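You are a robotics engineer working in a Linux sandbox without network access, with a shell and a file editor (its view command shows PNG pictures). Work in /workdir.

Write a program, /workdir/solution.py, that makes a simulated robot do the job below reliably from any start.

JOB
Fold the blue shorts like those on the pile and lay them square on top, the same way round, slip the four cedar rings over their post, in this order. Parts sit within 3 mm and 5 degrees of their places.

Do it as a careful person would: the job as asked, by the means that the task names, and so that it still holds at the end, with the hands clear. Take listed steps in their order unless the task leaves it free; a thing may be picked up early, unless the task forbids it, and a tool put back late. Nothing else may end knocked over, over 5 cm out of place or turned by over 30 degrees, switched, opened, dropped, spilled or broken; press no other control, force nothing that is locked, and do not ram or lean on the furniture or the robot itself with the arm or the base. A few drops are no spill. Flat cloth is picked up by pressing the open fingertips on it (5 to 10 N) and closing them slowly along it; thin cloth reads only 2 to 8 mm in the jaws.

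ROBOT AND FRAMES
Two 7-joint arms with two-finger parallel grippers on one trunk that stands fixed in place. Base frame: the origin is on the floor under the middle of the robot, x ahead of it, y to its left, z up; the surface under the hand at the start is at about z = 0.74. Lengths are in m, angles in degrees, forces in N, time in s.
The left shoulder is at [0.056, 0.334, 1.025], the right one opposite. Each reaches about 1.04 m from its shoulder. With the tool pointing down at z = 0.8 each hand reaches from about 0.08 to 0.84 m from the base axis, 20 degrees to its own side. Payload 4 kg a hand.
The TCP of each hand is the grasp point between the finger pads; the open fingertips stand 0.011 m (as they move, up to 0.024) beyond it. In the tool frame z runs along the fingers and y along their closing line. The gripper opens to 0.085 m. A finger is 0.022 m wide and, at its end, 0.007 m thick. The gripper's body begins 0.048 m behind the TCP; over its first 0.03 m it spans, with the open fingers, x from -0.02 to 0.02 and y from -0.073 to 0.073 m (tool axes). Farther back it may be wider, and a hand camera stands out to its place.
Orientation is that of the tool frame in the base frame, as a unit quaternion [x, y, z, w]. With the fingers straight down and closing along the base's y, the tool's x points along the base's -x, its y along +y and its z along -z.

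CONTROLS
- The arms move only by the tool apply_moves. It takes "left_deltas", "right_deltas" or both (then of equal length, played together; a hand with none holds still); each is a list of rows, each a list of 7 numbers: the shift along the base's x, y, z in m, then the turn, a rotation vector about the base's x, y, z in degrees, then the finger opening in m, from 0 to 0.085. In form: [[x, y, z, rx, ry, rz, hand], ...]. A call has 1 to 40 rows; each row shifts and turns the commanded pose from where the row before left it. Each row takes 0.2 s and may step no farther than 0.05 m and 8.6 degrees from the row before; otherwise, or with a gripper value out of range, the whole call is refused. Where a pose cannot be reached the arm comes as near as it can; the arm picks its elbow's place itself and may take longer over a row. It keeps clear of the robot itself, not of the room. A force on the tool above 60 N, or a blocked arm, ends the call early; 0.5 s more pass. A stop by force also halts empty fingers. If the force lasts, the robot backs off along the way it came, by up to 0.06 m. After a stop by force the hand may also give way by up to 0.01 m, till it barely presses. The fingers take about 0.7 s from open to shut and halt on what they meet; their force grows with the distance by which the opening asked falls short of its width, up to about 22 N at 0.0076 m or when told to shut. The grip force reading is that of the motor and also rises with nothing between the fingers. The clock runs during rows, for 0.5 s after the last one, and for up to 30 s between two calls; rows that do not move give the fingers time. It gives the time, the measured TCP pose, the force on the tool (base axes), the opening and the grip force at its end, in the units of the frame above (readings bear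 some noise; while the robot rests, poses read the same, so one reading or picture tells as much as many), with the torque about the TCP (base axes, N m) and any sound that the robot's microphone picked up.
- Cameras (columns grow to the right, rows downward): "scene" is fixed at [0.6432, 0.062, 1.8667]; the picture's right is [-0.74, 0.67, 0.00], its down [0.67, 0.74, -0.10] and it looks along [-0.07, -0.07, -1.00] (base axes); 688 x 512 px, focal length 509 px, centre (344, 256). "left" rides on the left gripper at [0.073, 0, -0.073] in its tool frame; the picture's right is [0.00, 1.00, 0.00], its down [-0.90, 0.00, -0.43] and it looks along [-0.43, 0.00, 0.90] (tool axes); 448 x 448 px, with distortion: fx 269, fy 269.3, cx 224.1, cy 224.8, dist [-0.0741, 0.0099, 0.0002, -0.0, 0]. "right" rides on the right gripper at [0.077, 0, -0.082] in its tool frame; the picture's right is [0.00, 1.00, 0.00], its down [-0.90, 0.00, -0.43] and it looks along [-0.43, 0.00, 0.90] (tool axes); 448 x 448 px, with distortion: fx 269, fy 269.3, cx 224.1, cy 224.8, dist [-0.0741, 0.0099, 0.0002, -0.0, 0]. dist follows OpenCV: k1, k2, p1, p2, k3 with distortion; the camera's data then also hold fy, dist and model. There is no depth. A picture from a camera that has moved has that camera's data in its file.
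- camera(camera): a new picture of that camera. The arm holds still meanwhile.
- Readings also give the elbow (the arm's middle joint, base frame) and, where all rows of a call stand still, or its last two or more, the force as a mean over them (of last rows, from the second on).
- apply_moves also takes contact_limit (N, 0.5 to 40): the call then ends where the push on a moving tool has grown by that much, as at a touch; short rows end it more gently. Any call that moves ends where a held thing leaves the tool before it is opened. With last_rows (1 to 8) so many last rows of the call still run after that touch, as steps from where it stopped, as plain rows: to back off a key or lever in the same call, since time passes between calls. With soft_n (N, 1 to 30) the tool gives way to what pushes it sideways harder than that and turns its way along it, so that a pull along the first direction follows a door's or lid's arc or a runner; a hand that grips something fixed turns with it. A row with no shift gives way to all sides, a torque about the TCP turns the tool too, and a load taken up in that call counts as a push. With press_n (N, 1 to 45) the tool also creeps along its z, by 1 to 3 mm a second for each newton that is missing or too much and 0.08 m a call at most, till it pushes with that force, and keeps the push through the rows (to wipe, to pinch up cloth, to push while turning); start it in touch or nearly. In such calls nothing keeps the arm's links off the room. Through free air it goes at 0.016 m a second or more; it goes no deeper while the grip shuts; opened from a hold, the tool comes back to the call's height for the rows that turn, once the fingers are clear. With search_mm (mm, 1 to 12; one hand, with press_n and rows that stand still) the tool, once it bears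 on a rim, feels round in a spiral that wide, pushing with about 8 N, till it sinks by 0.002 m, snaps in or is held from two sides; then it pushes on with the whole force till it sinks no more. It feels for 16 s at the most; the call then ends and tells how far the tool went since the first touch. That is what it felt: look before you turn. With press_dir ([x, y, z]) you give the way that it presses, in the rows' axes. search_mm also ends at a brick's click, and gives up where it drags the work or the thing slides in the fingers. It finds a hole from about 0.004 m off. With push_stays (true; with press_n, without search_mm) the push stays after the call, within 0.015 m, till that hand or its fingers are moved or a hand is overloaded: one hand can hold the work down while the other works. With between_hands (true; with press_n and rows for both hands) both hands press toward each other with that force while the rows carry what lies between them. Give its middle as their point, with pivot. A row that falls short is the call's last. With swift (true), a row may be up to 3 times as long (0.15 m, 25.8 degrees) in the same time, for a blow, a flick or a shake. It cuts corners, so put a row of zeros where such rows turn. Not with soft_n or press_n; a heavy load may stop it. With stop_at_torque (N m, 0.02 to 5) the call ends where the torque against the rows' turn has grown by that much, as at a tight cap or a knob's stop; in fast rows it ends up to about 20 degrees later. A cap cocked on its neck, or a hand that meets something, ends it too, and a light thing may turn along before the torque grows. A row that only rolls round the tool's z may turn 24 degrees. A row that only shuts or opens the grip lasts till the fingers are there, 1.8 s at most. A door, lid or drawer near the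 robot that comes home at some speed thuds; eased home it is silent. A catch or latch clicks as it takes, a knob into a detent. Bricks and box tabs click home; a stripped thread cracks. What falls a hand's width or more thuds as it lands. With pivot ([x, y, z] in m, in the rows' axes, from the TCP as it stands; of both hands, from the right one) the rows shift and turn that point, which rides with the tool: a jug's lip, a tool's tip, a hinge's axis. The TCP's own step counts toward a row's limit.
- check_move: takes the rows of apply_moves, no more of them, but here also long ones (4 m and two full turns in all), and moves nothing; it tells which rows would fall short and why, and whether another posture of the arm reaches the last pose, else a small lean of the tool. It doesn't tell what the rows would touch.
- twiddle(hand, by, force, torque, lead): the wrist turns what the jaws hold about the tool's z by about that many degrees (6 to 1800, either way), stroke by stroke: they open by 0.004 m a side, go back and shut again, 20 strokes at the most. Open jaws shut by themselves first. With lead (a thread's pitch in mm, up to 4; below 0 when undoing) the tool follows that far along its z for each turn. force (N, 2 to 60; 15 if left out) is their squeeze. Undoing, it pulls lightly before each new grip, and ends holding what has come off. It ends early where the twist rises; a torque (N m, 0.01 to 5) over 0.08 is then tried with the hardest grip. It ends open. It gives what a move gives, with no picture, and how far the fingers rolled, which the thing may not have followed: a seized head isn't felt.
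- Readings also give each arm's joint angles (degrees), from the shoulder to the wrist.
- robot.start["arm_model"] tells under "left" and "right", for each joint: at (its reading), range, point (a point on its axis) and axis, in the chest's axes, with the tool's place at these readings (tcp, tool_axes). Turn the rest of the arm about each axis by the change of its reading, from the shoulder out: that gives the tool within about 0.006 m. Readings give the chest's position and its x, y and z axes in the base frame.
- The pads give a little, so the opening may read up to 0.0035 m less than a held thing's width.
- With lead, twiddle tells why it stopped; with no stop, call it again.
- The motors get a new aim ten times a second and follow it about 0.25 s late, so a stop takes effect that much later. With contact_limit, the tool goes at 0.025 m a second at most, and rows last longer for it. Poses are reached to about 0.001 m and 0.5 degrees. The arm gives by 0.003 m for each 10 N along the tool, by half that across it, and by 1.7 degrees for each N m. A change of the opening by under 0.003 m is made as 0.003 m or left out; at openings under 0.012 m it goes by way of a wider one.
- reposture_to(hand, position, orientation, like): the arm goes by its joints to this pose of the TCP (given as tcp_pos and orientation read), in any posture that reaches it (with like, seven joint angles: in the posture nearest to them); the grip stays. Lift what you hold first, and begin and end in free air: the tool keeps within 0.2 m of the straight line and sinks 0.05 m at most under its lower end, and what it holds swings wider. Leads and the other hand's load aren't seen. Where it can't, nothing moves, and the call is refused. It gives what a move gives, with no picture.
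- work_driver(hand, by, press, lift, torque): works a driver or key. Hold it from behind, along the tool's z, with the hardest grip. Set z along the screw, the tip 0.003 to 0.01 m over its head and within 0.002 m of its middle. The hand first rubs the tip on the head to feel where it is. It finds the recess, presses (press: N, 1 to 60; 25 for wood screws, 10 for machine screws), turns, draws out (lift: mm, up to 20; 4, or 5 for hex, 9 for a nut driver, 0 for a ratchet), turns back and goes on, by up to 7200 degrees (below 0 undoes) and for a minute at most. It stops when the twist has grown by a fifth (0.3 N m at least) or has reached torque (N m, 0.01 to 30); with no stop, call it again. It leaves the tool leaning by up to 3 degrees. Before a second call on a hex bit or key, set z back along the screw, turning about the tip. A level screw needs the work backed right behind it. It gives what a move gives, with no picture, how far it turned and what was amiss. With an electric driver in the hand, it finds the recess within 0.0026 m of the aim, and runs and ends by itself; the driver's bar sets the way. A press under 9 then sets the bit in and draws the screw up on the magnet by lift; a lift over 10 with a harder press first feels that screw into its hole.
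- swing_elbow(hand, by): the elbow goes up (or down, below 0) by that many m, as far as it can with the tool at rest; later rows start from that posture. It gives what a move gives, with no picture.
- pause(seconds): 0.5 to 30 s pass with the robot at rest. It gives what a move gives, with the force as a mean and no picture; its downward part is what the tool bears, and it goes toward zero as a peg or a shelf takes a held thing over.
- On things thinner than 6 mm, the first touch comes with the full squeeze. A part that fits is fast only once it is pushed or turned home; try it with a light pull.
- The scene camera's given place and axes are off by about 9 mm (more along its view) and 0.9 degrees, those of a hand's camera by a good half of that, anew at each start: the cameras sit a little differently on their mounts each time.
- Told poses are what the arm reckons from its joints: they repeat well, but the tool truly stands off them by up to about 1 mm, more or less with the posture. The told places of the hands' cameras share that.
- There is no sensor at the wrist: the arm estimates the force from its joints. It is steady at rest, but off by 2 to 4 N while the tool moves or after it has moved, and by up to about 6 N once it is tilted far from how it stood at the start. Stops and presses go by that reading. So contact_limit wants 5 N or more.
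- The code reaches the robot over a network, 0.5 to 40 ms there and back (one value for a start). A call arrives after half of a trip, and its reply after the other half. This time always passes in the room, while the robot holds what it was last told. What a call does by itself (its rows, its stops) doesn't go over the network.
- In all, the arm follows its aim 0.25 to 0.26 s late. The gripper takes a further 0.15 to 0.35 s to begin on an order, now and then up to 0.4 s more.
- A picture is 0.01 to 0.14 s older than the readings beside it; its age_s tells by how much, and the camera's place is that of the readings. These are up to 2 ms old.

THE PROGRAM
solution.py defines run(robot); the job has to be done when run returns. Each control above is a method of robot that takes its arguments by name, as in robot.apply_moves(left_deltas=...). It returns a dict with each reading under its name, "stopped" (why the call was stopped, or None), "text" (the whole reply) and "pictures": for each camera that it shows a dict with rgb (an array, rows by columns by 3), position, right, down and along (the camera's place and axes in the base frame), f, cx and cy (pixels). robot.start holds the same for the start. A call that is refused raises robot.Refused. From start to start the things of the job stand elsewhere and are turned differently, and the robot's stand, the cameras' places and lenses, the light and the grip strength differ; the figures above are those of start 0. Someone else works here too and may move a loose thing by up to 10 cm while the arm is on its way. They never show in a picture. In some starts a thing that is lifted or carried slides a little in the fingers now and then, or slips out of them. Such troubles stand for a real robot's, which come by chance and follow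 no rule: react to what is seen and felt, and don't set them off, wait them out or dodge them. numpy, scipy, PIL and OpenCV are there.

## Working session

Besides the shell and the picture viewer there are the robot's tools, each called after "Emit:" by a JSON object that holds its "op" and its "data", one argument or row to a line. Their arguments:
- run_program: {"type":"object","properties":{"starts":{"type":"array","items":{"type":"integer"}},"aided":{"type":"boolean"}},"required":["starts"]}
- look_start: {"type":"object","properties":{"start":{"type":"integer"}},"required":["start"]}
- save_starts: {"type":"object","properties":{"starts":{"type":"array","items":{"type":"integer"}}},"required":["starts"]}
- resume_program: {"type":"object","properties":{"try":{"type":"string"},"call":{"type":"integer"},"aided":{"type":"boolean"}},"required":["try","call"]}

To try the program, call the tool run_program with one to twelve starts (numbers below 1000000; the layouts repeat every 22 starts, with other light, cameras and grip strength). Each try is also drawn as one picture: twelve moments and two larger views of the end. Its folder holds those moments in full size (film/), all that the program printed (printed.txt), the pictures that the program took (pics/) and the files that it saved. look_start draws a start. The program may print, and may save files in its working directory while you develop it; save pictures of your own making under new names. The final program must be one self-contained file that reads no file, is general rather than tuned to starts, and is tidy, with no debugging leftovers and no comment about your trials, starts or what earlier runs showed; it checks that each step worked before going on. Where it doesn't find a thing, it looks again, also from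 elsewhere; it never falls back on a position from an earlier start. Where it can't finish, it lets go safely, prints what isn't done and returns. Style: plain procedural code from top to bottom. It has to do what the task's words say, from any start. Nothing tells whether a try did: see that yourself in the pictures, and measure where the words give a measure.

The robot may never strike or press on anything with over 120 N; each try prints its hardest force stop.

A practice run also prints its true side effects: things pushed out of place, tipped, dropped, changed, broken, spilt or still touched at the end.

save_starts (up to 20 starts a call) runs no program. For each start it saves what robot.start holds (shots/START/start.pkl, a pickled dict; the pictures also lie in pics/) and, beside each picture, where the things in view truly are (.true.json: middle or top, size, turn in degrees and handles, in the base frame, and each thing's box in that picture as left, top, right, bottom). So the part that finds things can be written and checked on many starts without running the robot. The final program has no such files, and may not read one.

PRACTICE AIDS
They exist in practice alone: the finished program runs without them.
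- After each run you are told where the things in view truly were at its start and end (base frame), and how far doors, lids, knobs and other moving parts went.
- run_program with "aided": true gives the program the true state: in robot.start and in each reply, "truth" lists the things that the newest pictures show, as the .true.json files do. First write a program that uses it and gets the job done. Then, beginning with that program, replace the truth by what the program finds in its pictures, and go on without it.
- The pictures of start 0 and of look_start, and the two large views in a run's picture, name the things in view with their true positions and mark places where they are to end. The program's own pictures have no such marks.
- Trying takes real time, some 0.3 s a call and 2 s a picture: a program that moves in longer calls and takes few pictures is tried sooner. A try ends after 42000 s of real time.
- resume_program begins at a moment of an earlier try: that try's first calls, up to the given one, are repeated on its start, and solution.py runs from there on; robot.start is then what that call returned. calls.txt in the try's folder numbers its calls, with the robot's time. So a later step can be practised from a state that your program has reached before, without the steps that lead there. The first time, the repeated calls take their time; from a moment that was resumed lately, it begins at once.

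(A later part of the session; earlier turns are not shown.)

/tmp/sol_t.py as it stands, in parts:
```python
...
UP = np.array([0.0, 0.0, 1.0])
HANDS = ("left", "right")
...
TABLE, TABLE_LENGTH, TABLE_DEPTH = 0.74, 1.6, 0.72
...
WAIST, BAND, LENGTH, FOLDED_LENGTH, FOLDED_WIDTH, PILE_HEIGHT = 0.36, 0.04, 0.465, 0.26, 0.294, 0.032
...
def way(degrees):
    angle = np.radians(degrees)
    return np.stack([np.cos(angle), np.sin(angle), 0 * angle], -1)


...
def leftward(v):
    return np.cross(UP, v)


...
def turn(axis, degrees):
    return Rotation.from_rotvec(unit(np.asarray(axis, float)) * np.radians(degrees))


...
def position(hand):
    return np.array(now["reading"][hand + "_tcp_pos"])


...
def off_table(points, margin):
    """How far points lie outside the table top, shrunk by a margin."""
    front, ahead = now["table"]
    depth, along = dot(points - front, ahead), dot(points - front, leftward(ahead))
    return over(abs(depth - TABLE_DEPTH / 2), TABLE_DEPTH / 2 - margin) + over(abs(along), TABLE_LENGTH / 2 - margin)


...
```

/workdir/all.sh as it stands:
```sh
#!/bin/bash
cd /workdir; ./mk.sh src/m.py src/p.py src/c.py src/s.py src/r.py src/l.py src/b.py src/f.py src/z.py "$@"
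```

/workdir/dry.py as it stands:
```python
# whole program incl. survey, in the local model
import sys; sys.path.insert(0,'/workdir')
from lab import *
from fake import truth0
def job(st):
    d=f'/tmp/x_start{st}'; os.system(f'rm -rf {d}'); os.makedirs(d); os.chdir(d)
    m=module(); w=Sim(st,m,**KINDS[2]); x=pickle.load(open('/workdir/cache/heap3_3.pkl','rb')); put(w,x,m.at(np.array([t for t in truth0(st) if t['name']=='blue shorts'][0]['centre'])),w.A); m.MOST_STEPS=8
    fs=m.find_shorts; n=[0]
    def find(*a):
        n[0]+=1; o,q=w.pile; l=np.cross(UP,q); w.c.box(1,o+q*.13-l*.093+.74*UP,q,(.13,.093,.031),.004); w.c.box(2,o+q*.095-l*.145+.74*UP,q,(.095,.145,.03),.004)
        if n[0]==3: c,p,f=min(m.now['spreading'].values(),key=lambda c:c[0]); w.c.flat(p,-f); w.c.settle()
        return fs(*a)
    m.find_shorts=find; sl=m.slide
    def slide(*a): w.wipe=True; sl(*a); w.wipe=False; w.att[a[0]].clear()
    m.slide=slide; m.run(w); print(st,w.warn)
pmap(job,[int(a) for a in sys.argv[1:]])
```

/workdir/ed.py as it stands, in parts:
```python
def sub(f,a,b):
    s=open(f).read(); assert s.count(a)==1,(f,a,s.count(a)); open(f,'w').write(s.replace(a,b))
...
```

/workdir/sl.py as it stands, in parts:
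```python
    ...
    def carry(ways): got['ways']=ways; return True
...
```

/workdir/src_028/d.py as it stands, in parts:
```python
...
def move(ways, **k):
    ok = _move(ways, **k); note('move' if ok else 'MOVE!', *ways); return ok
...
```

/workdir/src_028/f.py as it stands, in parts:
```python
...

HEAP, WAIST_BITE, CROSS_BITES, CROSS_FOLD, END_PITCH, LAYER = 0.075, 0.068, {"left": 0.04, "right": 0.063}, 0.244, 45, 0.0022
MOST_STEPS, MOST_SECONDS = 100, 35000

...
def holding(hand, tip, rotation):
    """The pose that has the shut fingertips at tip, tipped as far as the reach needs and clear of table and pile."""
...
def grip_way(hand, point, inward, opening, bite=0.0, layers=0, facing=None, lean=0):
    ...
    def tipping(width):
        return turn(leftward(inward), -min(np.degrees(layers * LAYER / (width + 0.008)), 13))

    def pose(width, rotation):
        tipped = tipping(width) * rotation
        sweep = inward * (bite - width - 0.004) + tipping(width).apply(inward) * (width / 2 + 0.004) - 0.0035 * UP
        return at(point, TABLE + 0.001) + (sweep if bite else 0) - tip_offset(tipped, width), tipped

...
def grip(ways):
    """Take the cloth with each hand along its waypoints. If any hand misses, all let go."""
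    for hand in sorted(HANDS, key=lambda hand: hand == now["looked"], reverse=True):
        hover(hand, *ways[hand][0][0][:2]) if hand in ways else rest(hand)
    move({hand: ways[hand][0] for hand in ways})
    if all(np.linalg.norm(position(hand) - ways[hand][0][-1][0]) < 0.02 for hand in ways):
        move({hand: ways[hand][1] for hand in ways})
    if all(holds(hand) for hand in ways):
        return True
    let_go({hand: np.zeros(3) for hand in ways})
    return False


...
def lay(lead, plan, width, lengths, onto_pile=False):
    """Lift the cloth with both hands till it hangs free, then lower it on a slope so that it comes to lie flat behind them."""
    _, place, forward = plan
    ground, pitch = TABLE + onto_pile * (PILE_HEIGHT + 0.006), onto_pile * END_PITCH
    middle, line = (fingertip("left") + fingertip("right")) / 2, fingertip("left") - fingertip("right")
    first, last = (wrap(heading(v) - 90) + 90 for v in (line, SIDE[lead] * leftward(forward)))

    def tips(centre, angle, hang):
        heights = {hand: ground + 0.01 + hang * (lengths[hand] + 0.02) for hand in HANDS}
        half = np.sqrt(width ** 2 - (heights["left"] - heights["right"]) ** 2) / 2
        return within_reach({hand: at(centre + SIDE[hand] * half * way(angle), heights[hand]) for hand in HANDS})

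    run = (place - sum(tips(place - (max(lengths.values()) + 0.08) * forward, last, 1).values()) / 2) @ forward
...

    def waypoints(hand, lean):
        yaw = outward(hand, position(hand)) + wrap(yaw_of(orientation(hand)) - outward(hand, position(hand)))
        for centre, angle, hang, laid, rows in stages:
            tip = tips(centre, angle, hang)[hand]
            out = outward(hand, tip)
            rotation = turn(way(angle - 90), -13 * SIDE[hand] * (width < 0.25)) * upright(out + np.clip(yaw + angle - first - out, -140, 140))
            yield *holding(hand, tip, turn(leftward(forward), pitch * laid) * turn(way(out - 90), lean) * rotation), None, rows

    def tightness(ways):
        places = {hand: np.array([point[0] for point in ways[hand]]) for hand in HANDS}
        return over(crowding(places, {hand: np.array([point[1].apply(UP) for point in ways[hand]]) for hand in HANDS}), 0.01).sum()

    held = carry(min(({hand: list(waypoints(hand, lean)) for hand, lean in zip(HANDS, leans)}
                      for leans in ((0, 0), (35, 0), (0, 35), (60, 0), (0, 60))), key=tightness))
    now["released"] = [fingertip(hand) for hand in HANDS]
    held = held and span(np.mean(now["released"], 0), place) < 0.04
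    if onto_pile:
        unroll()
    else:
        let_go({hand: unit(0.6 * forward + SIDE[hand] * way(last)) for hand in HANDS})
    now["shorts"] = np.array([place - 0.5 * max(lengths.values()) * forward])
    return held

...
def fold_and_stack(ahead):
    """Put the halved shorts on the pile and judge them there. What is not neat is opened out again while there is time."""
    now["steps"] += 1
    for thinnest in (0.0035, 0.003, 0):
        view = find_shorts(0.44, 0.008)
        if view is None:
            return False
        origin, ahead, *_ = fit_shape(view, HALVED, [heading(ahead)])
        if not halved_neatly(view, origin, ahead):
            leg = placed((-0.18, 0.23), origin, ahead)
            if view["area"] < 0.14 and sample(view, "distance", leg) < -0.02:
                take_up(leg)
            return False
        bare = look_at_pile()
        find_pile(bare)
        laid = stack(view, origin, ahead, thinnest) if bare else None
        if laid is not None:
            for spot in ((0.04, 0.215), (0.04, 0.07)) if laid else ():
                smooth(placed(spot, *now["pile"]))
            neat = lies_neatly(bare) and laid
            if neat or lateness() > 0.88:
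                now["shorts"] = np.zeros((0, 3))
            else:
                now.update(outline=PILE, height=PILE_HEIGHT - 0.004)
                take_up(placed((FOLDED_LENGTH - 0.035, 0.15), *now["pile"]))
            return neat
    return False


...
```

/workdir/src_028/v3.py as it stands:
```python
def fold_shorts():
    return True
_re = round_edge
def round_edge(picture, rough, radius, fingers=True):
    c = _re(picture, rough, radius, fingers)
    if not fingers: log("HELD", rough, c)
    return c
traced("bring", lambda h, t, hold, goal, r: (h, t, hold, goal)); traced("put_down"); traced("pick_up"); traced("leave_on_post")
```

```bash
cd /workdir; export OMP_NUM_THREADS=1; ./all.sh; python sl.py 029_start5030 029_start5026 029_start5031 029_start5033 029_start5028 027_start5023 027_start5019 027_start5014 > /tmp/before.txt 2>&1; cat /tmp/before.txt | head -120; grep -n "def crowding" -A22 src/*.py | cut -d- -f3- | head -40
```

```text
027_5019 pile [ 0.4  -0.6   0.74] 10 strip 45
  0 crowd   0 | l d0.73 pitch   0 roll -13 twist  -0 sl  60 | r d0.67 pitch  -0 roll  13 twist  -0 sl   6
  1 crowd   0 | l d0.74 pitch   8 roll -73 twist   2 sl 177 | r d0.65 pitch   9 roll   5 twist   1 sl  13
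  2 crowd   0 | l d0.77 pitch  18 roll -72 twist   5 sl 224 | r d0.64 pitch   9 roll   5 twist   1 sl   7
  3 crowd   0 | l d0.83 pitch  30 roll -69 twist   9 sl 177 | r d0.63 pitch   8 roll   7 twist   0 sl   5
  4 crowd   0 | l d0.89 pitch  40 roll -64 twist  13 sl 108 | r d0.64 pitch   8 roll   7 twist   0 sl   4
  5 crowd   0 | l d0.93 pitch  45 roll -62 twist  15 sl  71 | r d0.64 pitch  10 roll   6 twist   1 sl   9
  6 crowd   0 | l d0.91 pitch  50 roll -59 twist  22 sl 112 | r d0.59 pitch   9 roll  13 twist  -2 sl  44
  7 crowd   0 | l d0.88 pitch  54 roll -54 twist  29 sl 145 | r d0.53 pitch  20 roll  12 twist  -4 sl 135
  8 crowd   0 | l d0.86 pitch  57 roll -47 twist  37 sl 156 | r d0.48 pitch  32 roll  11 twist  -7 sl 171
  9 crowd   0 | l d0.85 pitch  56 roll -40 twist  45 sl 152 | r d0.43 pitch  45 roll   9 twist  -9 sl 164
027_5023 pile [0.82 0.13 0.74] -28 strip -64
  0 crowd   0 | l d0.64 pitch   0 roll -13 twist  -1 sl  17 | r d0.90 pitch -41 roll  13 twist  11 sl   6
  1 crowd   0 | l d0.65 pitch   8 roll  21 twist  -2 sl 114 | r d0.88 pitch -21 roll  38 twist   9 sl  20
  2 crowd   0 | l d0.72 pitch  17 roll  18 twist  -2 sl  42 | r d0.85 pitch  -8 roll  39 twist   7 sl  15
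  3 crowd   0 | l d0.81 pitch  31 roll  17 twist  -4 sl  12 | r d0.86 pitch   5 roll  41 twist   5 sl  13
  4 crowd   0 | l d0.94 pitch  58 roll  14 twist  -9 sl  17 | r d0.91 pitch  29 roll  48 twist  -1 sl  14
  5 crowd   0 | l d1.01 pitch  80 roll   9 twist -13 sl  14 | r d0.95 pitch  49 roll  51 twist  -6 sl  18
  6 crowd   0 | l d0.95 pitch  58 roll   5 twist  -3 sl   8 | r d0.91 pitch  37 roll  39 twist  -5 sl  18
  7 crowd   0 | l d0.88 pitch  53 roll   0 twist   3 sl  55 | r d0.87 pitch  28 roll  24 twist  -3 sl   7
  8 crowd   0 | l d0.80 pitch  65 roll   2 twist   2 sl 170 | r d0.82 pitch  32 roll  14 twist  -2 sl  31
  9 crowd   0 | l d0.72 pitch  77 roll   3 twist   0 sl 141 | r d0.78 pitch  45 roll  13 twist  -5 sl  84
029_5026 pile [ 0.41 -0.62  0.74] 6 strip 41
  0 crowd   0 | l d0.75 pitch  -0 roll -13 twist   0 sl  36 | r d0.66 pitch   0 roll  13 twist   0 sl  19
  1 crowd   0 | l d0.76 pitch  16 roll -72 twist   4 sl 202 | r d0.65 pitch   8 roll   7 twist   0 sl  12
  2 crowd   0 | l d0.80 pitch  25 roll -70 twist   7 sl 200 | r d0.64 pitch  10 roll   6 twist   1 sl  12
  3 crowd   0 | l d0.86 pitch  36 roll -67 twist  11 sl 143 | r d0.64 pitch   8 roll   7 twist   0 sl   4
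  4 crowd   0 | l d0.93 pitch  45 roll -62 twist  15 sl  68 | r d0.65 pitch  10 roll   6 twist   1 sl   6
  5 crowd   0 | l d0.97 pitch  48 roll -59 twist  17 sl  28 | r d0.66 pitch  12 roll   5 twist   1 sl   8
  6 crowd   0 | l d0.94 pitch  54 roll -55 twist  24 sl  74 | r d0.61 pitch   9 roll  13 twist  -2 sl  35
  7 crowd   0 | l d0.91 pitch  61 roll -50 twist  32 sl 114 | r d0.54 pitch  20 roll  12 twist  -4 sl 139
  8 crowd   0 | l d0.88 pitch  66 roll -43 twist  40 sl 132 | r d0.48 pitch  32 roll  11 twist  -7 sl 179
  9 crowd   0 | l d0.86 pitch  68 roll -36 twist  48 sl 138 | r d0.43 pitch  45 roll   9 twist  -9 sl 172
029_5028 pile [ 0.69 -0.49  0.74] 34 strip -26
  0 crowd   0 | l d0.76 pitch  11 roll -13 twist  -2 sl   6 | r d0.65 pitch  -0 roll  13 twist  -2 sl 115
  1 crowd   0 | l d0.77 pitch  25 roll -15 twist  -3 sl  19 | r d0.67 pitch   0 roll  13 twist  -2 sl  25
  2 crowd   0 | l d0.80 pitch  28 roll -23 twist  -1 sl  16 | r d0.70 pitch  10 roll  16 twist  -2 sl  13
  3 crowd   0 | l d0.85 pitch  29 roll -33 twist   2 sl  19 | r d0.74 pitch  22 roll  11 twist  -1 sl   8
  4 crowd   0 | l d0.91 pitch  27 roll -48 twist   3 sl  16 | r d0.81 pitch  35 roll  -5 twist   4 sl  16
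  5 crowd   0 | l d0.95 pitch  25 roll -59 twist   3 sl  19 | r d0.85 pitch  39 roll -17 twist   9 sl  26
  6 crowd   0 | l d0.93 pitch  22 roll -49 twist   7 sl  15 | r d0.80 pitch  32 roll  -9 twist   4 sl  20
  7 crowd   0 | l d0.92 pitch  25 roll -41 twist  12 sl  14 | r d0.75 pitch  26 roll   4 twist  -3 sl   5
  8 crowd   0 | l d0.91 pitch  31 roll -36 twist  18 sl  15 | r d0.70 pitch  32 roll  10 twist  -8 sl  38
  9 crowd   0 | l d0.91 pitch  36 roll -33 twist  25 sl  11 | r d0.64 pitch  45 roll   8 twist -10 sl  87
029_5030 pile [0.85 0.19 0.74] -24 strip -69
  0 crowd   0 | l d0.61 pitch   0 roll -13 twist  -1 sl  43 | r d0.92 pitch -45 roll  13 twist  11 sl   6
  1 crowd   0 | l d0.63 pitch   3 roll  22 twist  -1 sl 132 | r d0.90 pitch -30 roll  39 twist  11 sl  22
  2 crowd   0 | l d0.70 pitch  14 roll  19 twist  -2 sl  52 | r d0.88 pitch -15 roll  43 twist   8 sl  18
  3 crowd   0 | l d0.81 pitch  28 roll  17 twist  -3 sl   4 | r d0.89 pitch   4 roll  49 twist   4 sl  20
  4 crowd   0 | l d0.94 pitch  58 roll  15 twist  -9 sl  17 | r d0.96 pitch  43 roll  58 twist  -5 sl  20
  5 crowd   0 | l d1.01 pitch  80 roll   9 twist -13 sl  13 | r d1.00 pitch  77 roll  59 twist -16 sl  20
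  6 crowd   0 | l d0.96 pitch  60 roll   5 twist  -4 sl  13 | r d0.97 pitch  50 roll  46 twist -11 sl  15
  7 crowd   0 | l d0.89 pitch  53 roll   1 twist   3 sl  50 | r d0.92 pitch  37 roll  32 twist  -8 sl  15
  8 crowd   0 | l d0.81 pitch  65 roll   2 twist   2 sl 163 | r d0.88 pitch  34 roll  17 twist  -4 sl   2
  9 crowd   0 | l d0.73 pitch  77 roll   3 twist   0 sl 145 | r d0.83 pitch  45 roll  13 twist  -5 sl  39
029_5031 pile [ 0.65 -0.49  0.74] 27 strip -40
  0 crowd   0 | l d0.76 pitch  15 roll -13 twist  -2 sl   2 | r d0.66 pitch  -1 roll  13 twist  -2 sl 124
  1 crowd   0 | l d0.77 pitch  25 roll  -8 twist  -5 sl  13 | r d0.66 pitch  -0 roll  13 twist  -2 sl  46
  2 crowd   0 | l d0.79 pitch  31 roll -16 twist  -3 sl  17 | r d0.68 pitch   2 roll  14 twist  -2 sl   7
  3 crowd   0 | l d0.83 pitch  32 roll -28 twist  -0 sl  17 | r d0.71 pitch  14 roll  15 twist  -3 sl   7
  4 crowd   0 | l d0.90 pitch  32 roll -46 twist   3 sl  20 | r d0.78 pitch  32 roll   1 twist   1 sl  21
  5 crowd   0 | l d0.94 pitch  28 roll -56 twist   2 sl  15 | r d0.82 pitch  34 roll -11 twist   5 sl  15
  6 crowd   0 | l d0.92 pitch  26 roll -47 twist   6 sl  20 | r d0.77 pitch  27 roll  -3 twist   0 sl  14
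  7 crowd   0 | l d0.90 pitch  27 roll -35 twist   9 sl  12 | r d0.71 pitch  22 roll  10 twist  -6 sl   9
  8 crowd   0 | l d0.88 pitch  33 roll -28 twist  13 sl   7 | r d0.65 pitch  32 roll  10 twist  -9 sl  99
  9 crowd   0 | l d0.87 pitch  41 roll -27 twist  20 sl  17 | r d0.59 pitch  45 roll   7 twist -11 sl 157
029_5033 pile [ 0.63 -0.46  0.74] 13 strip -41
  0 crowd   0 | l d0.76 pitch  15 roll -13 twist  -2 sl  -0 | r d0.66 pitch  -1 roll  13 twist  -2 sl 125
  1 crowd   0 | l d0.77 pitch  27 roll  -7 twist  -6 sl  18 | r d0.66 pitch  -0 roll  13 twist  -3 sl  48
  2 crowd   0 | l d0.81 pitch  35 roll -15 twist  -4 sl  22 | r d0.67 pitch   0 roll  13 twist  -3 sl   4
  3 crowd   0 | l d0.86 pitch  39 roll -26 twist   0 sl  19 | r d0.71 pitch  12 roll  16 twist  -3 sl  12
  4 crowd   0 | l d0.93 pitch  46 roll -45 twist   6 sl  19 | r d0.77 pitch  30 roll   7 twist  -1 sl  20
  5 crowd   0 | l d0.97 pitch  55 roll -57 twist  10 sl  22 | r d0.81 pitch  35 roll  -2 twist   2 sl  14
  6 crowd   0 | l d0.94 pitch  38 roll -44 twist   8 sl  13 | r d0.75 pitch  25 roll   4 twist  -2 sl  14
  7 crowd   0 | l d0.90 pitch  31 roll -30 twist   8 sl  12 | r d0.68 pitch  20 roll  11 twist  -7 sl  52
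  8 crowd   0 | l d0.86 pitch  34 roll -18 twist   7 sl   9 | r d0.61 pitch  32 roll  10 twist  -9 sl 184
  9 crowd   0 | l d0.83 pitch  45 roll -12 twist   6 sl   8 | r d0.53 pitch  45 roll   7 twist -11 sl 176
src/l.py:33:def crowding(places, fingers=None):
    """How much too close the arms come with the hands at these places and their fingers in these directions."""
    limbs = []
    for hand in HANDS:
        tcp = places[hand] - shoulder(hand)
        wrist = tcp - WRIST * (fingers[hand] if fingers else least_lean(hand, places[hand]))
        elbow = elbow_for(wrist)
        points = [tcp + part * (wrist - tcp) for part in (0.12, 0.4, 0.7, 1)] + [(wrist + elbow) / 2, elbow, elbow / 2, 0 * elbow]
        limbs.append((shoulder(hand) + np.stack(points, -2)).astype(np.float32))
    radii = np.float32([0.075, 0.085] + [0.095] * 6)
    apart = np.linalg.norm(limbs[0][..., :, None, :] - limbs[1][..., None, :, :], axis=-1) - radii - radii[:, None]
    return over(0, apart.min((-1, -2))) + over(places["right"][..., 1], places["left"][..., 1])


def taking_cost(a, b):
    """The cost of taking the cloth at point a with the left hand and at b with the right one."""
    cost = 6 * crowding({"left": at(a, TABLE + 0.06), "right": at(b, TABLE + 0.06)})
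    for hand, p in zip(HANDS, (a, b)):
        cost = cost + 8 * (strain(hand, p) + off_table(p, 0.03) + on_pile(p, 0.03)) + 0.4 * over(span(p, shoulder(hand)), 0.84)
    return cost


def plan_lay(lead, width, length, breadth, then):
```

```bash
cd /workdir; export OMP_NUM_THREADS=1; python - <<'E'
from ed import *
f='src/f.py'
sub(f,'''    ground, pitch = TABLE + onto_pile * (PILE_HEIGHT + 0.006), onto_pile * END_PITCH
''','''    ground = TABLE + onto_pile * (PILE_HEIGHT + 0.006)
''')
sub(f,'def waypoints(hand, lean):','def waypoints(hand, lean, pitch):')
sub(f,'''            yield *holding(hand, tip, turn(leftward(forward), pitch * laid) * turn(way(out - 90), lean) * rotation), None, rows
''','''            rotation = turn(leftward(forward), pitch * laid) * turn(way(out - 90), lean * (1 - onto_pile * laid)) * rotation
            yield *holding(hand, tip, rotation), None, rows
''')
sub(f,'''    held = carry(min(({hand: list(waypoints(hand, lean)) for hand, lean in zip(HANDS, leans)}
                      for leans in ((0, 0), (35, 0), (0, 35), (60, 0), (0, 60))), key=tightness))
''','''    held = carry(min(({hand: list(waypoints(hand, lean, pitch)) for hand, lean, pitch in zip(HANDS, leans, pitches)}
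                      for pitches in (END_PITCHES if onto_pile else [(0, 0)])
                      for leans in ((0, 0), (35, 0), (0, 35), (60, 0), (0, 60))), key=tightness))
''')
sub(f,'''HEAP, WAIST_BITE, CROSS_BITES, CROSS_FOLD, END_PITCH, LAYER = 0.075, 0.068, {"left": 0.04, "right": 0.063}, 0.244, 45, 0.0022
''','''HEAP, WAIST_BITE, CROSS_BITES, CROSS_FOLD, LAYER = 0.075, 0.068, {"left": 0.04, "right": 0.063}, 0.244, 0.0022
END_PITCHES = (45, 45), (20, 45), (-10, 45)
''')
E
./all.sh; python sl.py 029_start5030 029_start5026 029_start5031 029_start5033 029_start5028 027_start5023 027_start5019 027_start5014 > /tmp/after.txt 2>&1; diff /tmp/before.txt /tmp/after.txt | grep '^>' ; cat /tmp/after.txt | grep pile
```

```text
>   1 crowd   0 | l d0.75 pitch   0 roll -19 twist   0 sl  10 | r d0.65 pitch   9 roll   5 twist   1 sl  13
>   2 crowd   0 | l d0.78 pitch   2 roll -29 twist   0 sl  15 | r d0.64 pitch   9 roll   5 twist   1 sl   7
>   3 crowd   0 | l d0.83 pitch   7 roll -36 twist   1 sl  12 | r d0.63 pitch   8 roll   7 twist   0 sl   5
>   4 crowd   0 | l d0.90 pitch  19 roll -48 twist   4 sl  21 | r d0.64 pitch   8 roll   7 twist   0 sl   4
>   5 crowd   0 | l d0.93 pitch  30 roll -54 twist   7 sl  22 | r d0.64 pitch  10 roll   6 twist   1 sl   9
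>   6 crowd   0 | l d0.91 pitch  17 roll -48 twist   3 sl  20 | r d0.59 pitch   9 roll  13 twist  -2 sl  44
>   7 crowd   0 | l d0.89 pitch   6 roll -40 twist  -1 sl  12 | r d0.53 pitch  20 roll  12 twist  -4 sl 135
>   8 crowd   0 | l d0.87 pitch  -2 roll -34 twist  -3 sl  15 | r d0.48 pitch  32 roll  11 twist  -7 sl 171
>   9 crowd   0 | l d0.86 pitch  -8 roll -28 twist  -5 sl   7 | r d0.43 pitch  45 roll   9 twist  -9 sl 164
>   6 crowd   0 | l d0.95 pitch  59 roll   4 twist  -5 sl  13 | r d0.91 pitch  37 roll  39 twist  -5 sl  18
>   7 crowd   0 | l d0.88 pitch  43 roll  -3 twist   2 sl  11 | r d0.87 pitch  28 roll  24 twist  -3 sl   7
>   8 crowd   0 | l d0.81 pitch  41 roll  -8 twist   6 sl  69 | r d0.82 pitch  32 roll  14 twist  -2 sl  31
>   9 crowd   0 | l d0.72 pitch  45 roll -10 twist   8 sl 143 | r d0.78 pitch  45 roll  13 twist  -5 sl  84
>   1 crowd   0 | l d0.77 pitch   1 roll -23 twist   0 sl  10 | r d0.65 pitch   8 roll   7 twist   0 sl  12
>   2 crowd   0 | l d0.81 pitch   5 roll -33 twist   1 sl  11 | r d0.64 pitch  10 roll   6 twist   1 sl  12
>   3 crowd   0 | l d0.87 pitch  11 roll -41 twist   2 sl  12 | r d0.64 pitch   8 roll   7 twist   0 sl   4
>   4 crowd   0 | l d0.94 pitch  30 roll -53 twist   7 sl  19 | r d0.65 pitch  10 roll   6 twist   1 sl   6
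>   5 crowd   0 | l d0.97 pitch  46 roll -59 twist  11 sl  18 | r d0.66 pitch  12 roll   5 twist   1 sl   8
>   6 crowd   0 | l d0.95 pitch  28 roll -54 twist   5 sl  17 | r d0.61 pitch   9 roll  13 twist  -2 sl  35
>   7 crowd   0 | l d0.92 pitch  14 roll -46 twist   1 sl  17 | r d0.54 pitch  20 roll  12 twist  -4 sl 139
>   8 crowd   0 | l d0.89 pitch   3 roll -40 twist  -3 sl  17 | r d0.48 pitch  32 roll  11 twist  -7 sl 179
>   9 crowd   0 | l d0.87 pitch  -4 roll -34 twist  -5 sl  16 | r d0.43 pitch  45 roll   9 twist  -9 sl 172
>   6 crowd   0 | l d0.96 pitch  59 roll   5 twist  -5 sl  10 | r d0.97 pitch  50 roll  46 twist -11 sl  15
>   7 crowd   0 | l d0.89 pitch  43 roll  -3 twist   2 sl   6 | r d0.92 pitch  37 roll  32 twist  -8 sl  15
>   8 crowd   0 | l d0.81 pitch  41 roll  -8 twist   6 sl  62 | r d0.88 pitch  34 roll  17 twist  -4 sl   2
>   9 crowd   0 | l d0.73 pitch  45 roll -10 twist   8 sl 134 | r d0.83 pitch  45 roll  13 twist  -5 sl  39
027_5019 pile [ 0.4  -0.6   0.74] 10 strip 45
027_5023 pile [0.82 0.13 0.74] -28 strip -64
029_5026 pile [ 0.41 -0.62  0.74] 6 strip 41
029_5028 pile [ 0.69 -0.49  0.74] 34 strip -26
029_5030 pile [0.85 0.19 0.74] -24 strip -69
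029_5031 pile [ 0.65 -0.49  0.74] 27 strip -40
029_5033 pile [ 0.63 -0.46  0.74] 13 strip -41
```

```bash
cd /workdir; cat src/l.py; cat sl2.py
```

```text
# ---------------------------------------------------------------- planning two-handed moves

def on_berth(points, margin):
    return on_pile(points, margin, now["berth"])


def behind_trunk(hand, p):
    """How far points lie where the arm would have to reach through the robot's own trunk."""
    d = p - shoulder(hand)
    return over(-0.27 * SIDE[hand] * d[..., 1], d[..., 0])


def strain(hand, p, closing=None):
    """How far points on the table are beyond the easy reach of fingers that close along a direction."""
    d = at(p - shoulder(hand))
    along = 0 if closing is None else dot(d, closing)
    across = np.sqrt(over(dot(d, d), along ** 2))
    return over(np.sqrt(along ** 2 + over(across, 0.26) ** 2 + 0.008), 0.70) + over(0.34, span(d, 0)) + behind_trunk(hand, p)


def least_lean(hand, p, closing=None):
    """The fingers' direction at points where the tool closes level along a direction and leans as little as it can."""
    d = p - shoulder(hand)
    aside = 0 * d if closing is None else dot(d, closing)[..., None] * closing
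    far = np.linalg.norm(d - aside, axis=-1, keepdims=True)
    short = (dot(d, d)[..., None] + WRIST ** 2 - 0.72 ** 2) / (2 * WRIST * far)
    lean = np.clip(np.arcsin(np.clip(d[..., 2:] / far, -1, 1)) + np.arcsin(np.clip(short, -1, 1)), 0, 1.6)
    return np.sin(lean) * unit(at(d - aside)) - np.cos(lean) * UP


def crowding(places, fingers=None):
    """How much too close the arms come with the hands at these places and their fingers in these directions."""
    limbs = []
    for hand in HANDS:
        tcp = places[hand] - shoulder(hand)
        wrist = tcp - WRIST * (fingers[hand] if fingers else least_lean(hand, places[hand]))
        elbow = elbow_for(wrist)
        points = [tcp + part * (wrist - tcp) for part in (0.12, 0.4, 0.7, 1)] + [(wrist + elbow) / 2, elbow, elbow / 2, 0 * elbow]
        limbs.append((shoulder(hand) + np.stack(points, -2)).astype(np.float32))
    radii = np.float32([0.075, 0.085] + [0.095] * 6)
    apart = np.linalg.norm(limbs[0][..., :, None, :] - limbs[1][..., None, :, :], axis=-1) - radii - radii[:, None]
    return over(0, apart.min((-1, -2))) + over(places["right"][..., 1], places["left"][..., 1])


def taking_cost(a, b):
    """The cost of taking the cloth at point a with the left hand and at b with the right one."""
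    cost = 6 * crowding({"left": at(a, TABLE + 0.06), "right": at(b, TABLE + 0.06)})
    for hand, p in zip(HANDS, (a, b)):
        cost = cost + 8 * (strain(hand, p) + off_table(p, 0.03) + on_pile(p, 0.03)) + 0.4 * over(span(p, shoulder(hand)), 0.84)
    return cost


def plan_lay(lead, width, length, breadth, then):
    """The best way to lay down cloth that hangs from both hands, with lead on the left as they go forward.

    Returns the cost, the point between the hands at the end, and the direction of travel. The cloth trails by length
    and reaches out by breadth to each side; then(point) prices what is to be done with it next.
    """
    depth, along, angle = np.meshgrid(np.arange(0.03, 0.6, 0.02), np.arange(-0.46, 0.6, 0.02), np.arange(0, 360, 7.5))
    place, forward = on_table(depth.ravel(), along.ravel()), way(angle.ravel())
    sides = {lead: width / 2, other(lead): -width / 2}

    def point(back, side, height=0.0):
        return place - back * forward + side * leftward(forward) + height * UP

    cost = 0
    for hand, side in sides.items():
        start, end = point(length, side), point(0, side)
        far, depth = span(start, shoulder(hand)), dot(start - now["table"][0], now["table"][1])
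        cost += 8 * (strain(hand, end) + off_table(end, -0.07) + over(depth, 0.61) + over(0.36, far) + behind_trunk(hand, start))
        cost += 5 * over(far, 1.0) + 0.5 * over(span(point(length + 0.08, side), shoulder(hand)), 1.0)
        cost += 0.1 * over(span(end, shoulder(hand)), 0.7) + 0.5 * (off_table(end, 0.05) + on_berth(end, 0.06))
    for back in np.linspace(0, length, 4):
        for side, weight in ((-1, 0.3), (-0.65, 2), (0, 3), (0.65, 2), (1, 0.3)):
            p = point(back, side * (width / 2 + (breadth - width / 2) * min(0.3 + 1.3 * back / length, 1)))
            cost += weight * off_table(p, 0.02) + 0.03 * off_table(p, 0.08) + (0.4 if side else 5) * on_berth(p, 0.06)
    for thing in now["things"]:
        cost += 3 * depth_in(thing["place"], place, forward, (-length - 0.1, 0.12), (-breadth - 0.07, breadth + 0.07))
    keep = np.argsort(cost)[:9000]
    place, forward, cost = place[keep], forward[keep], cost[keep]
    cost += then(point)
    for part in (0, 0.5, 1):
        cost += 1.5 * crowding({hand: point(part * length, side, part * length + 0.03) for hand, side in sides.items()})
    return cost.min(), place[cost.argmin()], forward[cost.argmin()]


def crossing_cost(left, right):
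    """The cost of taking the halved shorts at both ends of their cross fold."""
    across = unit(right - left)
    places = {"left": at(left + 0.03 * across, TABLE + 0.03), "right": at(right - 0.04 * across, TABLE + 0.03)}
    fingers = {hand: unit(least_lean(hand, places[hand], across) + 0.15 * SIDE[hand] * across) for hand in HANDS}
    cost = 4 * crowding(places, fingers)
    for hand, p in places.items():
        roll, far = abs(wrap(heading(across) + 90 - outward(hand, p))), span(p, shoulder(hand))
        cost += 8 * strain(hand, p - 0.05 * SIDE[hand] * across, across) + 0.4 * over(far, 0.72)
        cost += 0.002 * over(roll, 70)
    return cost


def plan_halving(lead):
    """Lay the shorts hanging from their middle line, hems in the lead hand, where they can be taken and put on the pile."""
    def then(point):
        rim = [point(*p) for p in ((0, -0.245), (0.18, -0.225), (0.24, 0.02), (0.245, 0.255), (0, 0.23), (0, 0))]
        return crossing_cost(point(0, 0.005), point(0.24, 0.03)) + sum(3 * (off_table(p, 0.02) + on_berth(p, 0.05)) for p in rim)

    return plan_lay(lead, 0.42, 0.25, 0.24, then)


def halving_cost(lead, middle, hems):
    """The cost of taking the flat shorts by the hems with the lead hand, and by the waist's middle with the other."""
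    down = unit(hems - middle)
    places = {lead: at(hems, TABLE + 0.03), other(lead): at(middle + 0.03 * down, TABLE + 0.03)}
    closings = {lead: leftward(down), other(lead): down}
    cost = 4 * crowding(places, {hand: least_lean(hand, places[hand], closings[hand]) for hand in HANDS})
    return cost + sum(8 * strain(h, places[h], closings[h]) + 0.4 * over(span(places[h], shoulder(h)), 0.72) for h in HANDS)


def plan_spreading(lead, line=None):
    """Lay the shorts hanging from their waist where they can be halved next. The hands' line now has this heading."""
    def then(point):
        cost = np.minimum(*(halving_cost(hand, point(-0.02, 0), point(0.42, 0)) + now["halving"][hand][0] for hand in HANDS))
        cost += 6 * (off_table(point(0, 0), 0.06) + off_table(point(0.45, 0), 0.09) + on_berth(point(0.45, 0), 0.1))
        return cost + (0 if line is None else 0.0006 * abs(wrap(heading(SIDE[lead] * (point(0, 1) - point(0, 0))) - line)))

    return plan_lay(lead, 0.30, 0.44, 0.29, then)


def plan_opening(lead, width, holder):
    """Lay the shorts hanging from two corners so that their waist can be taken and spread next.

    If they hang from a side seam, the waistband trails from the hand named as holder; else it lies aslant at the far end.
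    """
    side = 1 if holder == lead else -1
    waist = ((0.335, side * (width / 2 + 0.03)), (0, side * width / 2))[::side] if holder else ((0.36, -0.02), (0.17, 0.23))

    def then(point):
        ends = [point(*end) for end in waist]
        return np.minimum(*(0.6 * taking_cost(*ends[::SIDE[hand]]) + now["spreading"][hand][0] for hand in HANDS))

    return plan_lay(lead, width, 0.42, max(0.23, width / 2 + 0.05), then)


def plan_folding():
    """Plan where the shorts are halved and spread, for each hand as the lead. Returns the least cost."""
    now["halving"] = {hand: plan_halving(hand) for hand in HANDS}
    now["spreading"] = {hand: plan_spreading(hand) for hand in HANDS}
    return min(plan[0] for plan in now["spreading"].values())


def plan_unfolding():
    """Plan all lays, also those that come before the spreading: for each lead, and each hand at the waist."""
    plan_folding()
    now["openings"] = {(lead, holder): plan_opening(lead, 0.43, holder) for lead in HANDS for holder in (None, *HANDS)}


def part_way(pose, goal, part):
    """The pile's pose when it has gone this part of the way to a goal."""
    ahead = way(heading(pose[1]) + part * wrap(heading(goal[1]) - heading(pose[1])))
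    middle = (1 - part) * placed(PILE_MIDDLE, *pose) + part * placed(PILE_MIDDLE, *goal)
    return middle - placed(PILE_MIDDLE, 0, ahead), ahead


def barred(goal):
    """Whether the shorts lie in the pile's way to a goal."""
    return np.any([on_pile(now["shorts"][::15, None], 0.03, part_way(now["pile"], goal, part)) for part in (0.5, 1)], (0, 1))


def stacking_cost(pose):
    """The cost of laying the shorts on the pile with both hands, if the pile lay so."""
    cost = 0
    for hand, right in zip(HANDS, (0.06, 0.22)):
        start, end = placed((0.32, right), *pose), placed((0.015, right), *pose)
        cost += 8 * (strain(hand, end) + over(0.42, span(end, shoulder(hand))) + over(dot(start - now["table"][0], now["table"][1]), 0.61))
        cost += 8 * (over(span(start, shoulder(hand)), 1.0) + behind_trunk(hand, start))
        cost += 0.004 * over(abs(wrap(heading(pose[1]) - outward(hand, end))), 90)
    return cost


def choose_berth():
    """The pose for the pile in which both hands reach over it and there is room to fold the shorts beside it."""
    start, shifts = now["pile"], np.arange(-0.5, 0.5, 0.02)
    depth, along, roll = (values.ravel() for values in np.meshgrid(shifts, shifts, np.arange(-90, 91, 7.5)))
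    middle, ahead = placed(PILE_MIDDLE, *start) + on_table(depth, along) - on_table(0, 0), way(heading(start[1]) + roll)
    goal, far = (middle - placed(PILE_MIDDLE, 0, ahead), ahead), np.hypot(depth, along)
    cost = stacking_cost(goal) + 0.1 * (far > 0.01) + 0.6 * far + 0.0025 * abs(roll) + 0.002 * over(abs(roll), 200 * far)
    cost += 8 * np.minimum(*(over(span(middle, shoulder(hand)), 0.88) for hand in HANDS))
    cost += sum(16 * off_table(placed(corner, *goal), 0.015) for corner in PILE[[0, 1, 7, 9]])
    cost += 0.2 * barred(goal)
    options = []
    for lane in shifts[1::2]:
        k = np.argmin(cost + (abs(along - lane) > 0.001) * 9)
        if cost[k] < cost.min() + 0.5:
            now["berth"] = goal[0][k], goal[1][k]
            options.append((cost[k] + plan_folding(), now["berth"]))
    return min(options, key=lambda option: option[0])[1]
import sys,os,re,numpy as np
src=open('solution.py').read()
for tag,leans,pitch in (('0/45','((0, 0),)',45),('0/25','((0, 0),)',25),('0/10','((0, 0),)',10),('20/45','((20, 0),)',45),('35/45','((35, 0),)',45),('35/15','((35, 0),)',15)):
    open('/tmp/sol_t.py','w').write(src.replace('((0, 0), (35, 0), (0, 35), (60, 0), (0, 60))',leans).replace('0.244, 45,',f'0.244, {pitch},'))
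    os.environ['SOL']='/tmp/sol_t.py'
    import sl
    for name,m,v,o,a in sl.cases(sys.argv[1:]):
        g=sl.replay(m,v,o,a); D=sl.describe(m,g['ways'])
        print(f'{tag:6}',name,[int(x.split()[2]) for x in D],D[-1][14:])
```

```bash
cd /workdir; export OMP_NUM_THREADS=1; python - <<'E'
from ed import *
f='src/f.py'
sub(f,'''        tipped = tipping(width) * rotation
        sweep = inward * (bite - width - 0.004) + tipping(width).apply(inward) * (width / 2 + 0.004) - 0.0035 * UP
''','''        tipped, outer = tipping(width) * rotation, inward * (bite - width - 0.004)
        sink = -0.002 if off_table(point + outer, 0.008) else 0.0035
        sweep = outer - sink * UP + tipping(width).apply(inward) * (width / 2 + 0.004)
''')
sub(f,'''    if all(np.linalg.norm(position(hand) - ways[hand][0][-1][0]) < 0.02 for hand in ways):
        move({hand: ways[hand][1] for hand in ways})
''','''    down = all(np.linalg.norm(position(hand) - ways[hand][0][-1][0]) < 0.02 for hand in ways)
    if down and not move({hand: ways[hand][1] for hand in ways}):
        move({hand: ways[hand][1][-1:] for hand in ways})
''')
sub(f,'for thinnest in (0.0035, 0.003, 0):','for thinnest in (0.0045, 0.003, 0):')
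E
grep -n "def off_table" -A6 src/*.py; cat src/v3.py; cat src/v2.py; cat src/d.py | head -120; grep -h -A3 "^> stack" runs/029_*/log.txt | head -60
```

```text
src/s.py:36:def off_table(points, margin):
src/s.py-37-    """How far points lie outside the table top, shrunk by a margin."""
src/s.py-38-    front, ahead = now["table"]
src/s.py-39-    depth, along = dot(points - front, ahead), dot(points - front, leftward(ahead))
src/s.py-40-    return over(abs(depth - TABLE_DEPTH / 2), TABLE_DEPTH / 2 - margin) + over(abs(along), TABLE_LENGTH / 2 - margin)
src/s.py-41-
src/s.py-42-
CAP = 6000
def fold_shorts():
    try: ok = _fold_shorts()
    except TimeoutError: log("TIME"); raise
    return ok
CAP = 7200
_ln = lies_neatly
def lies_neatly(bare):
    ok = _ln(bare); log("NEAT", ok); log("TRUTH", now.get("true")); log("PILEPOSE", *now["pile"]); return ok
_po = plan_opening
def plan_opening(*a):
    r = _po(*a); log("OPENING", *a, r); return r


# ---------------------------------------------------------------- dev
import time, os, pickle, traceback
T0 = time.time()
def fmt(x):
    if isinstance(x, (np.ndarray, float, np.floating)): return np.round(np.asarray(x, float), 3).tolist()
    if isinstance(x, (tuple, list)): return [fmt(y) for y in x]
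    if isinstance(x, dict): return '<view>' if 'mask' in x else '<pic>' if 'rgb' in x else '<ways>' if 'left' in x and isinstance(x['left'], tuple) else {k: fmt(v) for k, v in x.items()}
    if isinstance(x, Rotation): return 'R'
    return x
def log(*a):
    with open("log.txt", "a") as f: print(*[fmt(x) for x in a], file=f)
def note(tag, *hands):
    r = now["reading"]
    extra = [l for l in r['text'].split('\n') if l and not l.startswith(('stops so far', 'left_', 'right_', 'chest', 'time_s')) and 'allow a turn' not in l]
    log(f"   {tag} t={r['time_s']} real={time.time()-T0:.0f}", *[f"{h[0]}:{np.round(r[h+'_tcp_pos'],3).tolist()} lean{lean_of(orientation(h)):.0f} F{r[h+'_force']} g{r[h+'_finger_gap']}" for h in hands], extra or '')
_move, _travel = move, travel
def move(ways, **k):
    ok = _move(ways, **k); note('move' if ok else 'MOVE!', *ways); return ok
def travel(hand, p, rotation):
    ok = _travel(hand, p, rotation)
    if not ok: note('TRAVEL!', hand); log('   wanted', p)
    return ok
def photo(hand, tag=""):
    r = now["robot"].camera(camera=hand); now["n"] = now.get("n", 0) + 1
    if not tag: now["looked"] = hand
    p = dict(r["pictures"][hand], camera=hand, gap=gap(hand) if hand in HANDS else 0)
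    for t in r.get("truth") or []:
        if t["name"] == "blue shorts": now["true"] = t
    pickle.dump(dict(pic=p, truth=r.get("truth"), mount=now["mount"][hand], t=now["reading"]["time_s"]), open(f"s{now['n']:03d}{tag}.pkl", "wb"))
    if tag: log("   PHOTO", now["n"], tag, hand)
    return p
_look = look
def look(*a, **k):
    v = _look(*a, **k); now["v"] = now.get("v", 0) + 1
    log("VIEW", now["v"], "pic", now["n"], v and v["area"], {k: now.get("true", {}).get(k) for k in ("own_corners", "neck", "top_z", "lies_open")})
    if v: np.savez_compressed(f"v{now['v']:02d}.npz", origin=v["points"][0, 0], rgb=np.clip(v["rgb"], 0, 255).astype(np.uint8), mask=v["mask"])
    return v
def traced(name, args=True, result=True):
    f = globals()[name]
    def g(*a, **k):
        if args: log(">", name, f"real={time.time()-T0:.0f}", *(a if args is True else args(*a)))
        r = f(*a, **k)
        if result: log("<", name, r if result is True else result(r))
        return r
    globals()[name] = g
for n in ("calibrate", "shift", "thread", "lay", "halve", "stack", "move_pile", "drag", "push", "fetch", "take_up", "slide", "tauten", "make_room", "return_post", "thread_rings"): traced(n)
traced("fit_shape", False, lambda r: [r[0], r[1], r[2].max(), np.median(r[2])])
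for n in ("find_legs", "find_table", "list_things", "grip", "spot", "fold_shorts"): traced(n, False)
traced("spread", lambda l, p, w: (l, p)); traced("halved_neatly", False); traced("open_out", lambda v, a: a[:1], False); traced("smooth"); traced("find_waist", False, lambda w: w and {k: w[k] for k in ("ends", "whole", "seam")})
_survey = survey
def survey():
    ok = _survey(); log("SURVEY", ok, now["mount"], now.get("pile")); pickle.dump({k: now.get(k) for k in ("table", "pile", "mount", "things")}, open("world.pkl", "wb")); return ok
START = int(("x_start0" + os.getcwd()).split("start")[-1].split("_")[0].split("/")[0])
CAP = 1e9
_find_shorts = find_shorts
def find_shorts(*a):
    v = _find_shorts(*a)
    if time.time() - T0 > CAP + 1200 * (a[0] == 0.44): raise TimeoutError
    return v
_fold_shorts = fold_shorts
def fold_shorts():
    try: return _fold_shorts()
    except TimeoutError: log("TIME"); return False
    except Exception: log(traceback.format_exc()); print("EXC"); return False
_run = run
def run(robot):
    try: _run(robot)
    except Exception: log(traceback.format_exc()); print("EXC")
_find_pile = find_pile
def find_pile(view):
    guess = now["pile"]; v = _find_pile(view); o, a = now["pile"]
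    log("PILE", placed(PILE_MIDDLE, o, a), heading(a), "guess", placed(PILE_MIDDLE, *guess), heading(guess[1])); return v
_choose = choose_berth
def choose_berth():
    b = _choose(); log("BERTH", placed(PILE_MIDDLE, *b), heading(b[1]), "from", placed(PILE_MIDDLE, *now["pile"]), heading(now["pile"][1])); return b
> stack real=3029 <view> [0.796, 0.138, 0.74] [0.765, -0.644, -0.0] 0.004
   move t=400.0 real=3094 l:[0.797, 0.122, 0.765] lean17 F[-1.4, 1.8, 5.4] g0.0604 r:[0.635, -0.062, 0.755] lean5 F[0.4, 2.6, 3.1] g0.0851 
   move t=406.4 real=3338 l:[0.784, 0.11, 0.767] lean20 F[0.4, 2.7, 6.9] g0.0055 r:[0.656, -0.039, 0.769] lean14 F[1.3, 1.9, 8.6] g0.0072 
< grip True
--
> stack real=6157 <view> [0.818, 0.13, 0.74] [0.778, -0.628, -0.0] 0.004
   move t=677.9 real=6176 l:[0.818, 0.115, 0.765] lean21 F[-3.0, 0.6, 3.8] g0.0604 r:[0.666, -0.068, 0.755] lean5 F[-0.2, 1.7, 2.1] g0.0851 
   move t=684.3 real=6279 l:[0.804, 0.101, 0.767] lean24 F[1.1, 2.8, 5.5] g0.0025 r:[0.686, -0.042, 0.767] lean13 F[-1.0, 1.7, 7.7] g0.0061 
< grip True
--
> stack real=3079 <view> [0.85, 0.062, 0.74] [0.658, -0.753, -0.0] 0.004
   move t=406.4 real=3147 l:[0.84, 0.047, 0.766] lean33 F[0.4, -0.2, 5.1] g0.0603 r:[0.659, -0.113, 0.755] lean5 F[0.0, 0.8, 3.5] g0.0853 
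   move t=411.2 real=3325 l:[0.824, 0.036, 0.77] lean35 F[1.3, 2.8, 10.2] g0.0064 r:[0.684, -0.091, 0.769] lean14 F[3.7, 1.2, 8.1] g0.0099 
< grip True
--
> stack real=4583 <view> [0.565, -0.168, 0.74] [0.753, 0.657, 0.0] 0.004
   move t=568.2 real=4615 l:[0.584, -0.18, 0.76] lean6 F[1.7, -1.6, 1.6] g0.0605 r:[0.732, -0.35, 0.755] lean5 F[-2.4, -1.1, 1.8] g0.0851 
   MOVE! t=574.6 real=4785 l:[0.576, -0.17, 0.765] lean9 F[-17.6, 24.6, 13.4] g0.0216 r:[0.71, -0.321, 0.766] lean14 F[-6.0, 4.1, 6.2] g0.0076 
< grip True
--
> stack real=2972 <view> [0.795, 0.146, 0.74] [0.748, -0.663, -0.0] 0.004
   move t=437.8 real=3026 l:[0.793, 0.127, 0.764] lean15 F[-0.9, -0.2, 3.2] g0.0605 r:[0.627, -0.051, 0.754] lean5 F[-1.7, -0.8, 1.0] g0.0851 
   move t=444.3 real=3312 l:[0.781, 0.114, 0.77] lean19 F[0.3, 0.7, 7.0] g0.0073 r:[0.648, -0.029, 0.766] lean13 F[-2.8, -5.4, 5.2] g0.0088 
< grip True
--
> stack real=3189 <view> [0.772, 0.087, 0.74] [0.901, -0.434, -0.0] 0.004
   move t=469.5 real=3227 l:[0.775, 0.07, 0.764] lean12 F[-1.9, 2.7, 4.1] g0.06 r:[0.663, -0.152, 0.755] lean5 F[-2.6, -0.5, 5.4] g0.0852 
   move t=476.0 real=3407 l:[0.766, 0.055, 0.767] lean17 F[1.8, 3.9, 5.5] g0.0064 r:[0.678, -0.127, 0.766] lean13 F[-3.9, -4.0, 7.7] g0.0116 
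< grip True
--
> stack real=4376 <view> [0.642, 0.606, 0.74] [0.364, -0.932, -0.0] 0.004
   move t=596.0 real=4410 l:[0.631, 0.595, 0.762] lean6 F[-2.1, 0.3, 3.0] g0.0604 r:[0.404, 0.512, 0.76] lean44 F[-0.2, 2.2, 2.6] g0.0852 
   move t=598.7 real=4470 l:[0.612, 0.586, 0.768] lean13 F[-1.6, -1.3, 10.7] g0.0036 r:[0.436, 0.509, 0.77] lean46 F[0.1, -0.9, 6.8] g0.0068 
< grip True
--
> stack real=2910 <view> [0.791, 0.138, 0.74] [0.761, -0.649, -0.0] 0.004
   move t=417.4 real=2948 l:[0.795, 0.125, 0.766] lean16 F[-1.0, 2.0, 4.2] g0.0601 r:[0.628, -0.061, 0.754] lean5 F[3.9, 0.9, 0.9] g0.0853 
   move t=423.8 real=3264 l:[0.782, 0.11, 0.769] lean19 F[0.1, 2.0, 9.6] g0.0061 r:[0.649, -0.038, 0.766] lean14 F[0.7, -0.1, 4.4] g0.0061 
< grip True
--
> stack real=2780 <view> [0.812, 0.137, 0.74] [0.754, -0.657, -0.0] 0.004
   move t=368.6 real=2812 l:[0.81, 0.12, 0.764] lean19 F[-1.3, -0.2, 3.8] g0.0605 r:[0.645, -0.062, 0.754] lean5 F[-0.1, 0.4, 1.9] g0.085 
   move t=372.4 real=2953 l:[0.796, 0.108, 0.769] lean22 F[-0.3, 0.7, 7.5] g0.0058 r:[0.666, -0.04, 0.767] lean13 F[-4.6, -1.2, 5.4] g0.0094 
< grip True
--
> stack real=2949 <view> [0.794, 0.134, 0.74] [0.755, -0.656, -0.0] 0.004
   move t=400.0 real=2990 l:[0.795, 0.118, 0.765] lean16 F[-1.5, 0.9, 2.7] g0.0605 r:[0.629, -0.064, 0.755] lean5 F[-1.4, -1.6, 4.1] g0.0853 
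   move t=403.3 real=3171 l:[0.781, 0.105, 0.767] lean19 F[1.3, 3.1, 4.6] g0.0032 r:[0.652, -0.041, 0.769] lean14 F[-0.1, -1.5, 9.5] g0.0065 
< grip True
--
> stack real=2841 <view> [0.797, 0.131, 0.74] [0.753, -0.658, -0.0] 0.004
   move t=419.9 real=2880 l:[0.795, 0.114, 0.765] lean17 F[-0.7, 0.4, 2.9] g0.0605 r:[0.634, -0.064, 0.755] lean5 F[0.0, 1.6, 3.1] g0.0851 
   move t=422.8 real=2971 l:[0.783, 0.098, 0.77] lean21 F[0.8, 1.3, 5.8] g0.0048 r:[0.658, -0.042, 0.769] lean14 F[0.0, -1.5, 9.2] g0.0061 
< grip True
--
> stack real=5668 <view> [0.833, 0.121, 0.74] [0.777, -0.629, -0.0] 0.004
   move t=680.5 real=5698 l:[0.837, 0.113, 0.765] lean25 F[-1.1, -0.1, 5.2] g0.0605 r:[0.672, -0.088, 0.755] lean5 F[-2.3, 1.1, 3.2] g0.0853 
   move t=687.2 real=5854 l:[0.825, 0.102, 0.768] lean28 F[2.6, 1.6, 6.4] g0.0076 r:[0.692, -0.064, 0.766] lean14 F[0.6, 1.6, 4.8] g0.004 
< grip True
```

```bash
cd /workdir; export OMP_NUM_THREADS=1; ./all.sh src/d.py src/v2.py; (timeout 400 python dry.py 13 > /tmp/d13.txt 2>&1 &); timeout 400 python dry.py 10 > /tmp/d10.txt 2>&1; sleep 20; grep -c . /tmp/d10.txt /tmp/d13.txt; grep -A12 Traceback /tmp/d10.txt /tmp/d13.txt; tail -n 4 /tmp/d10.txt /tmp/d13.txt
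```

```text
/tmp/d10.txt:3
/tmp/d13.txt:2
==> /tmp/d10.txt <==
Not done: the shorts do not lie folded on the pile.
Not done: the post is not back in its place.
10 {'reach:take_up': 0.009}

==> /tmp/d13.txt <==
Not done: the shorts do not lie folded on the pile.
13 {'reach:': 0.008}
```

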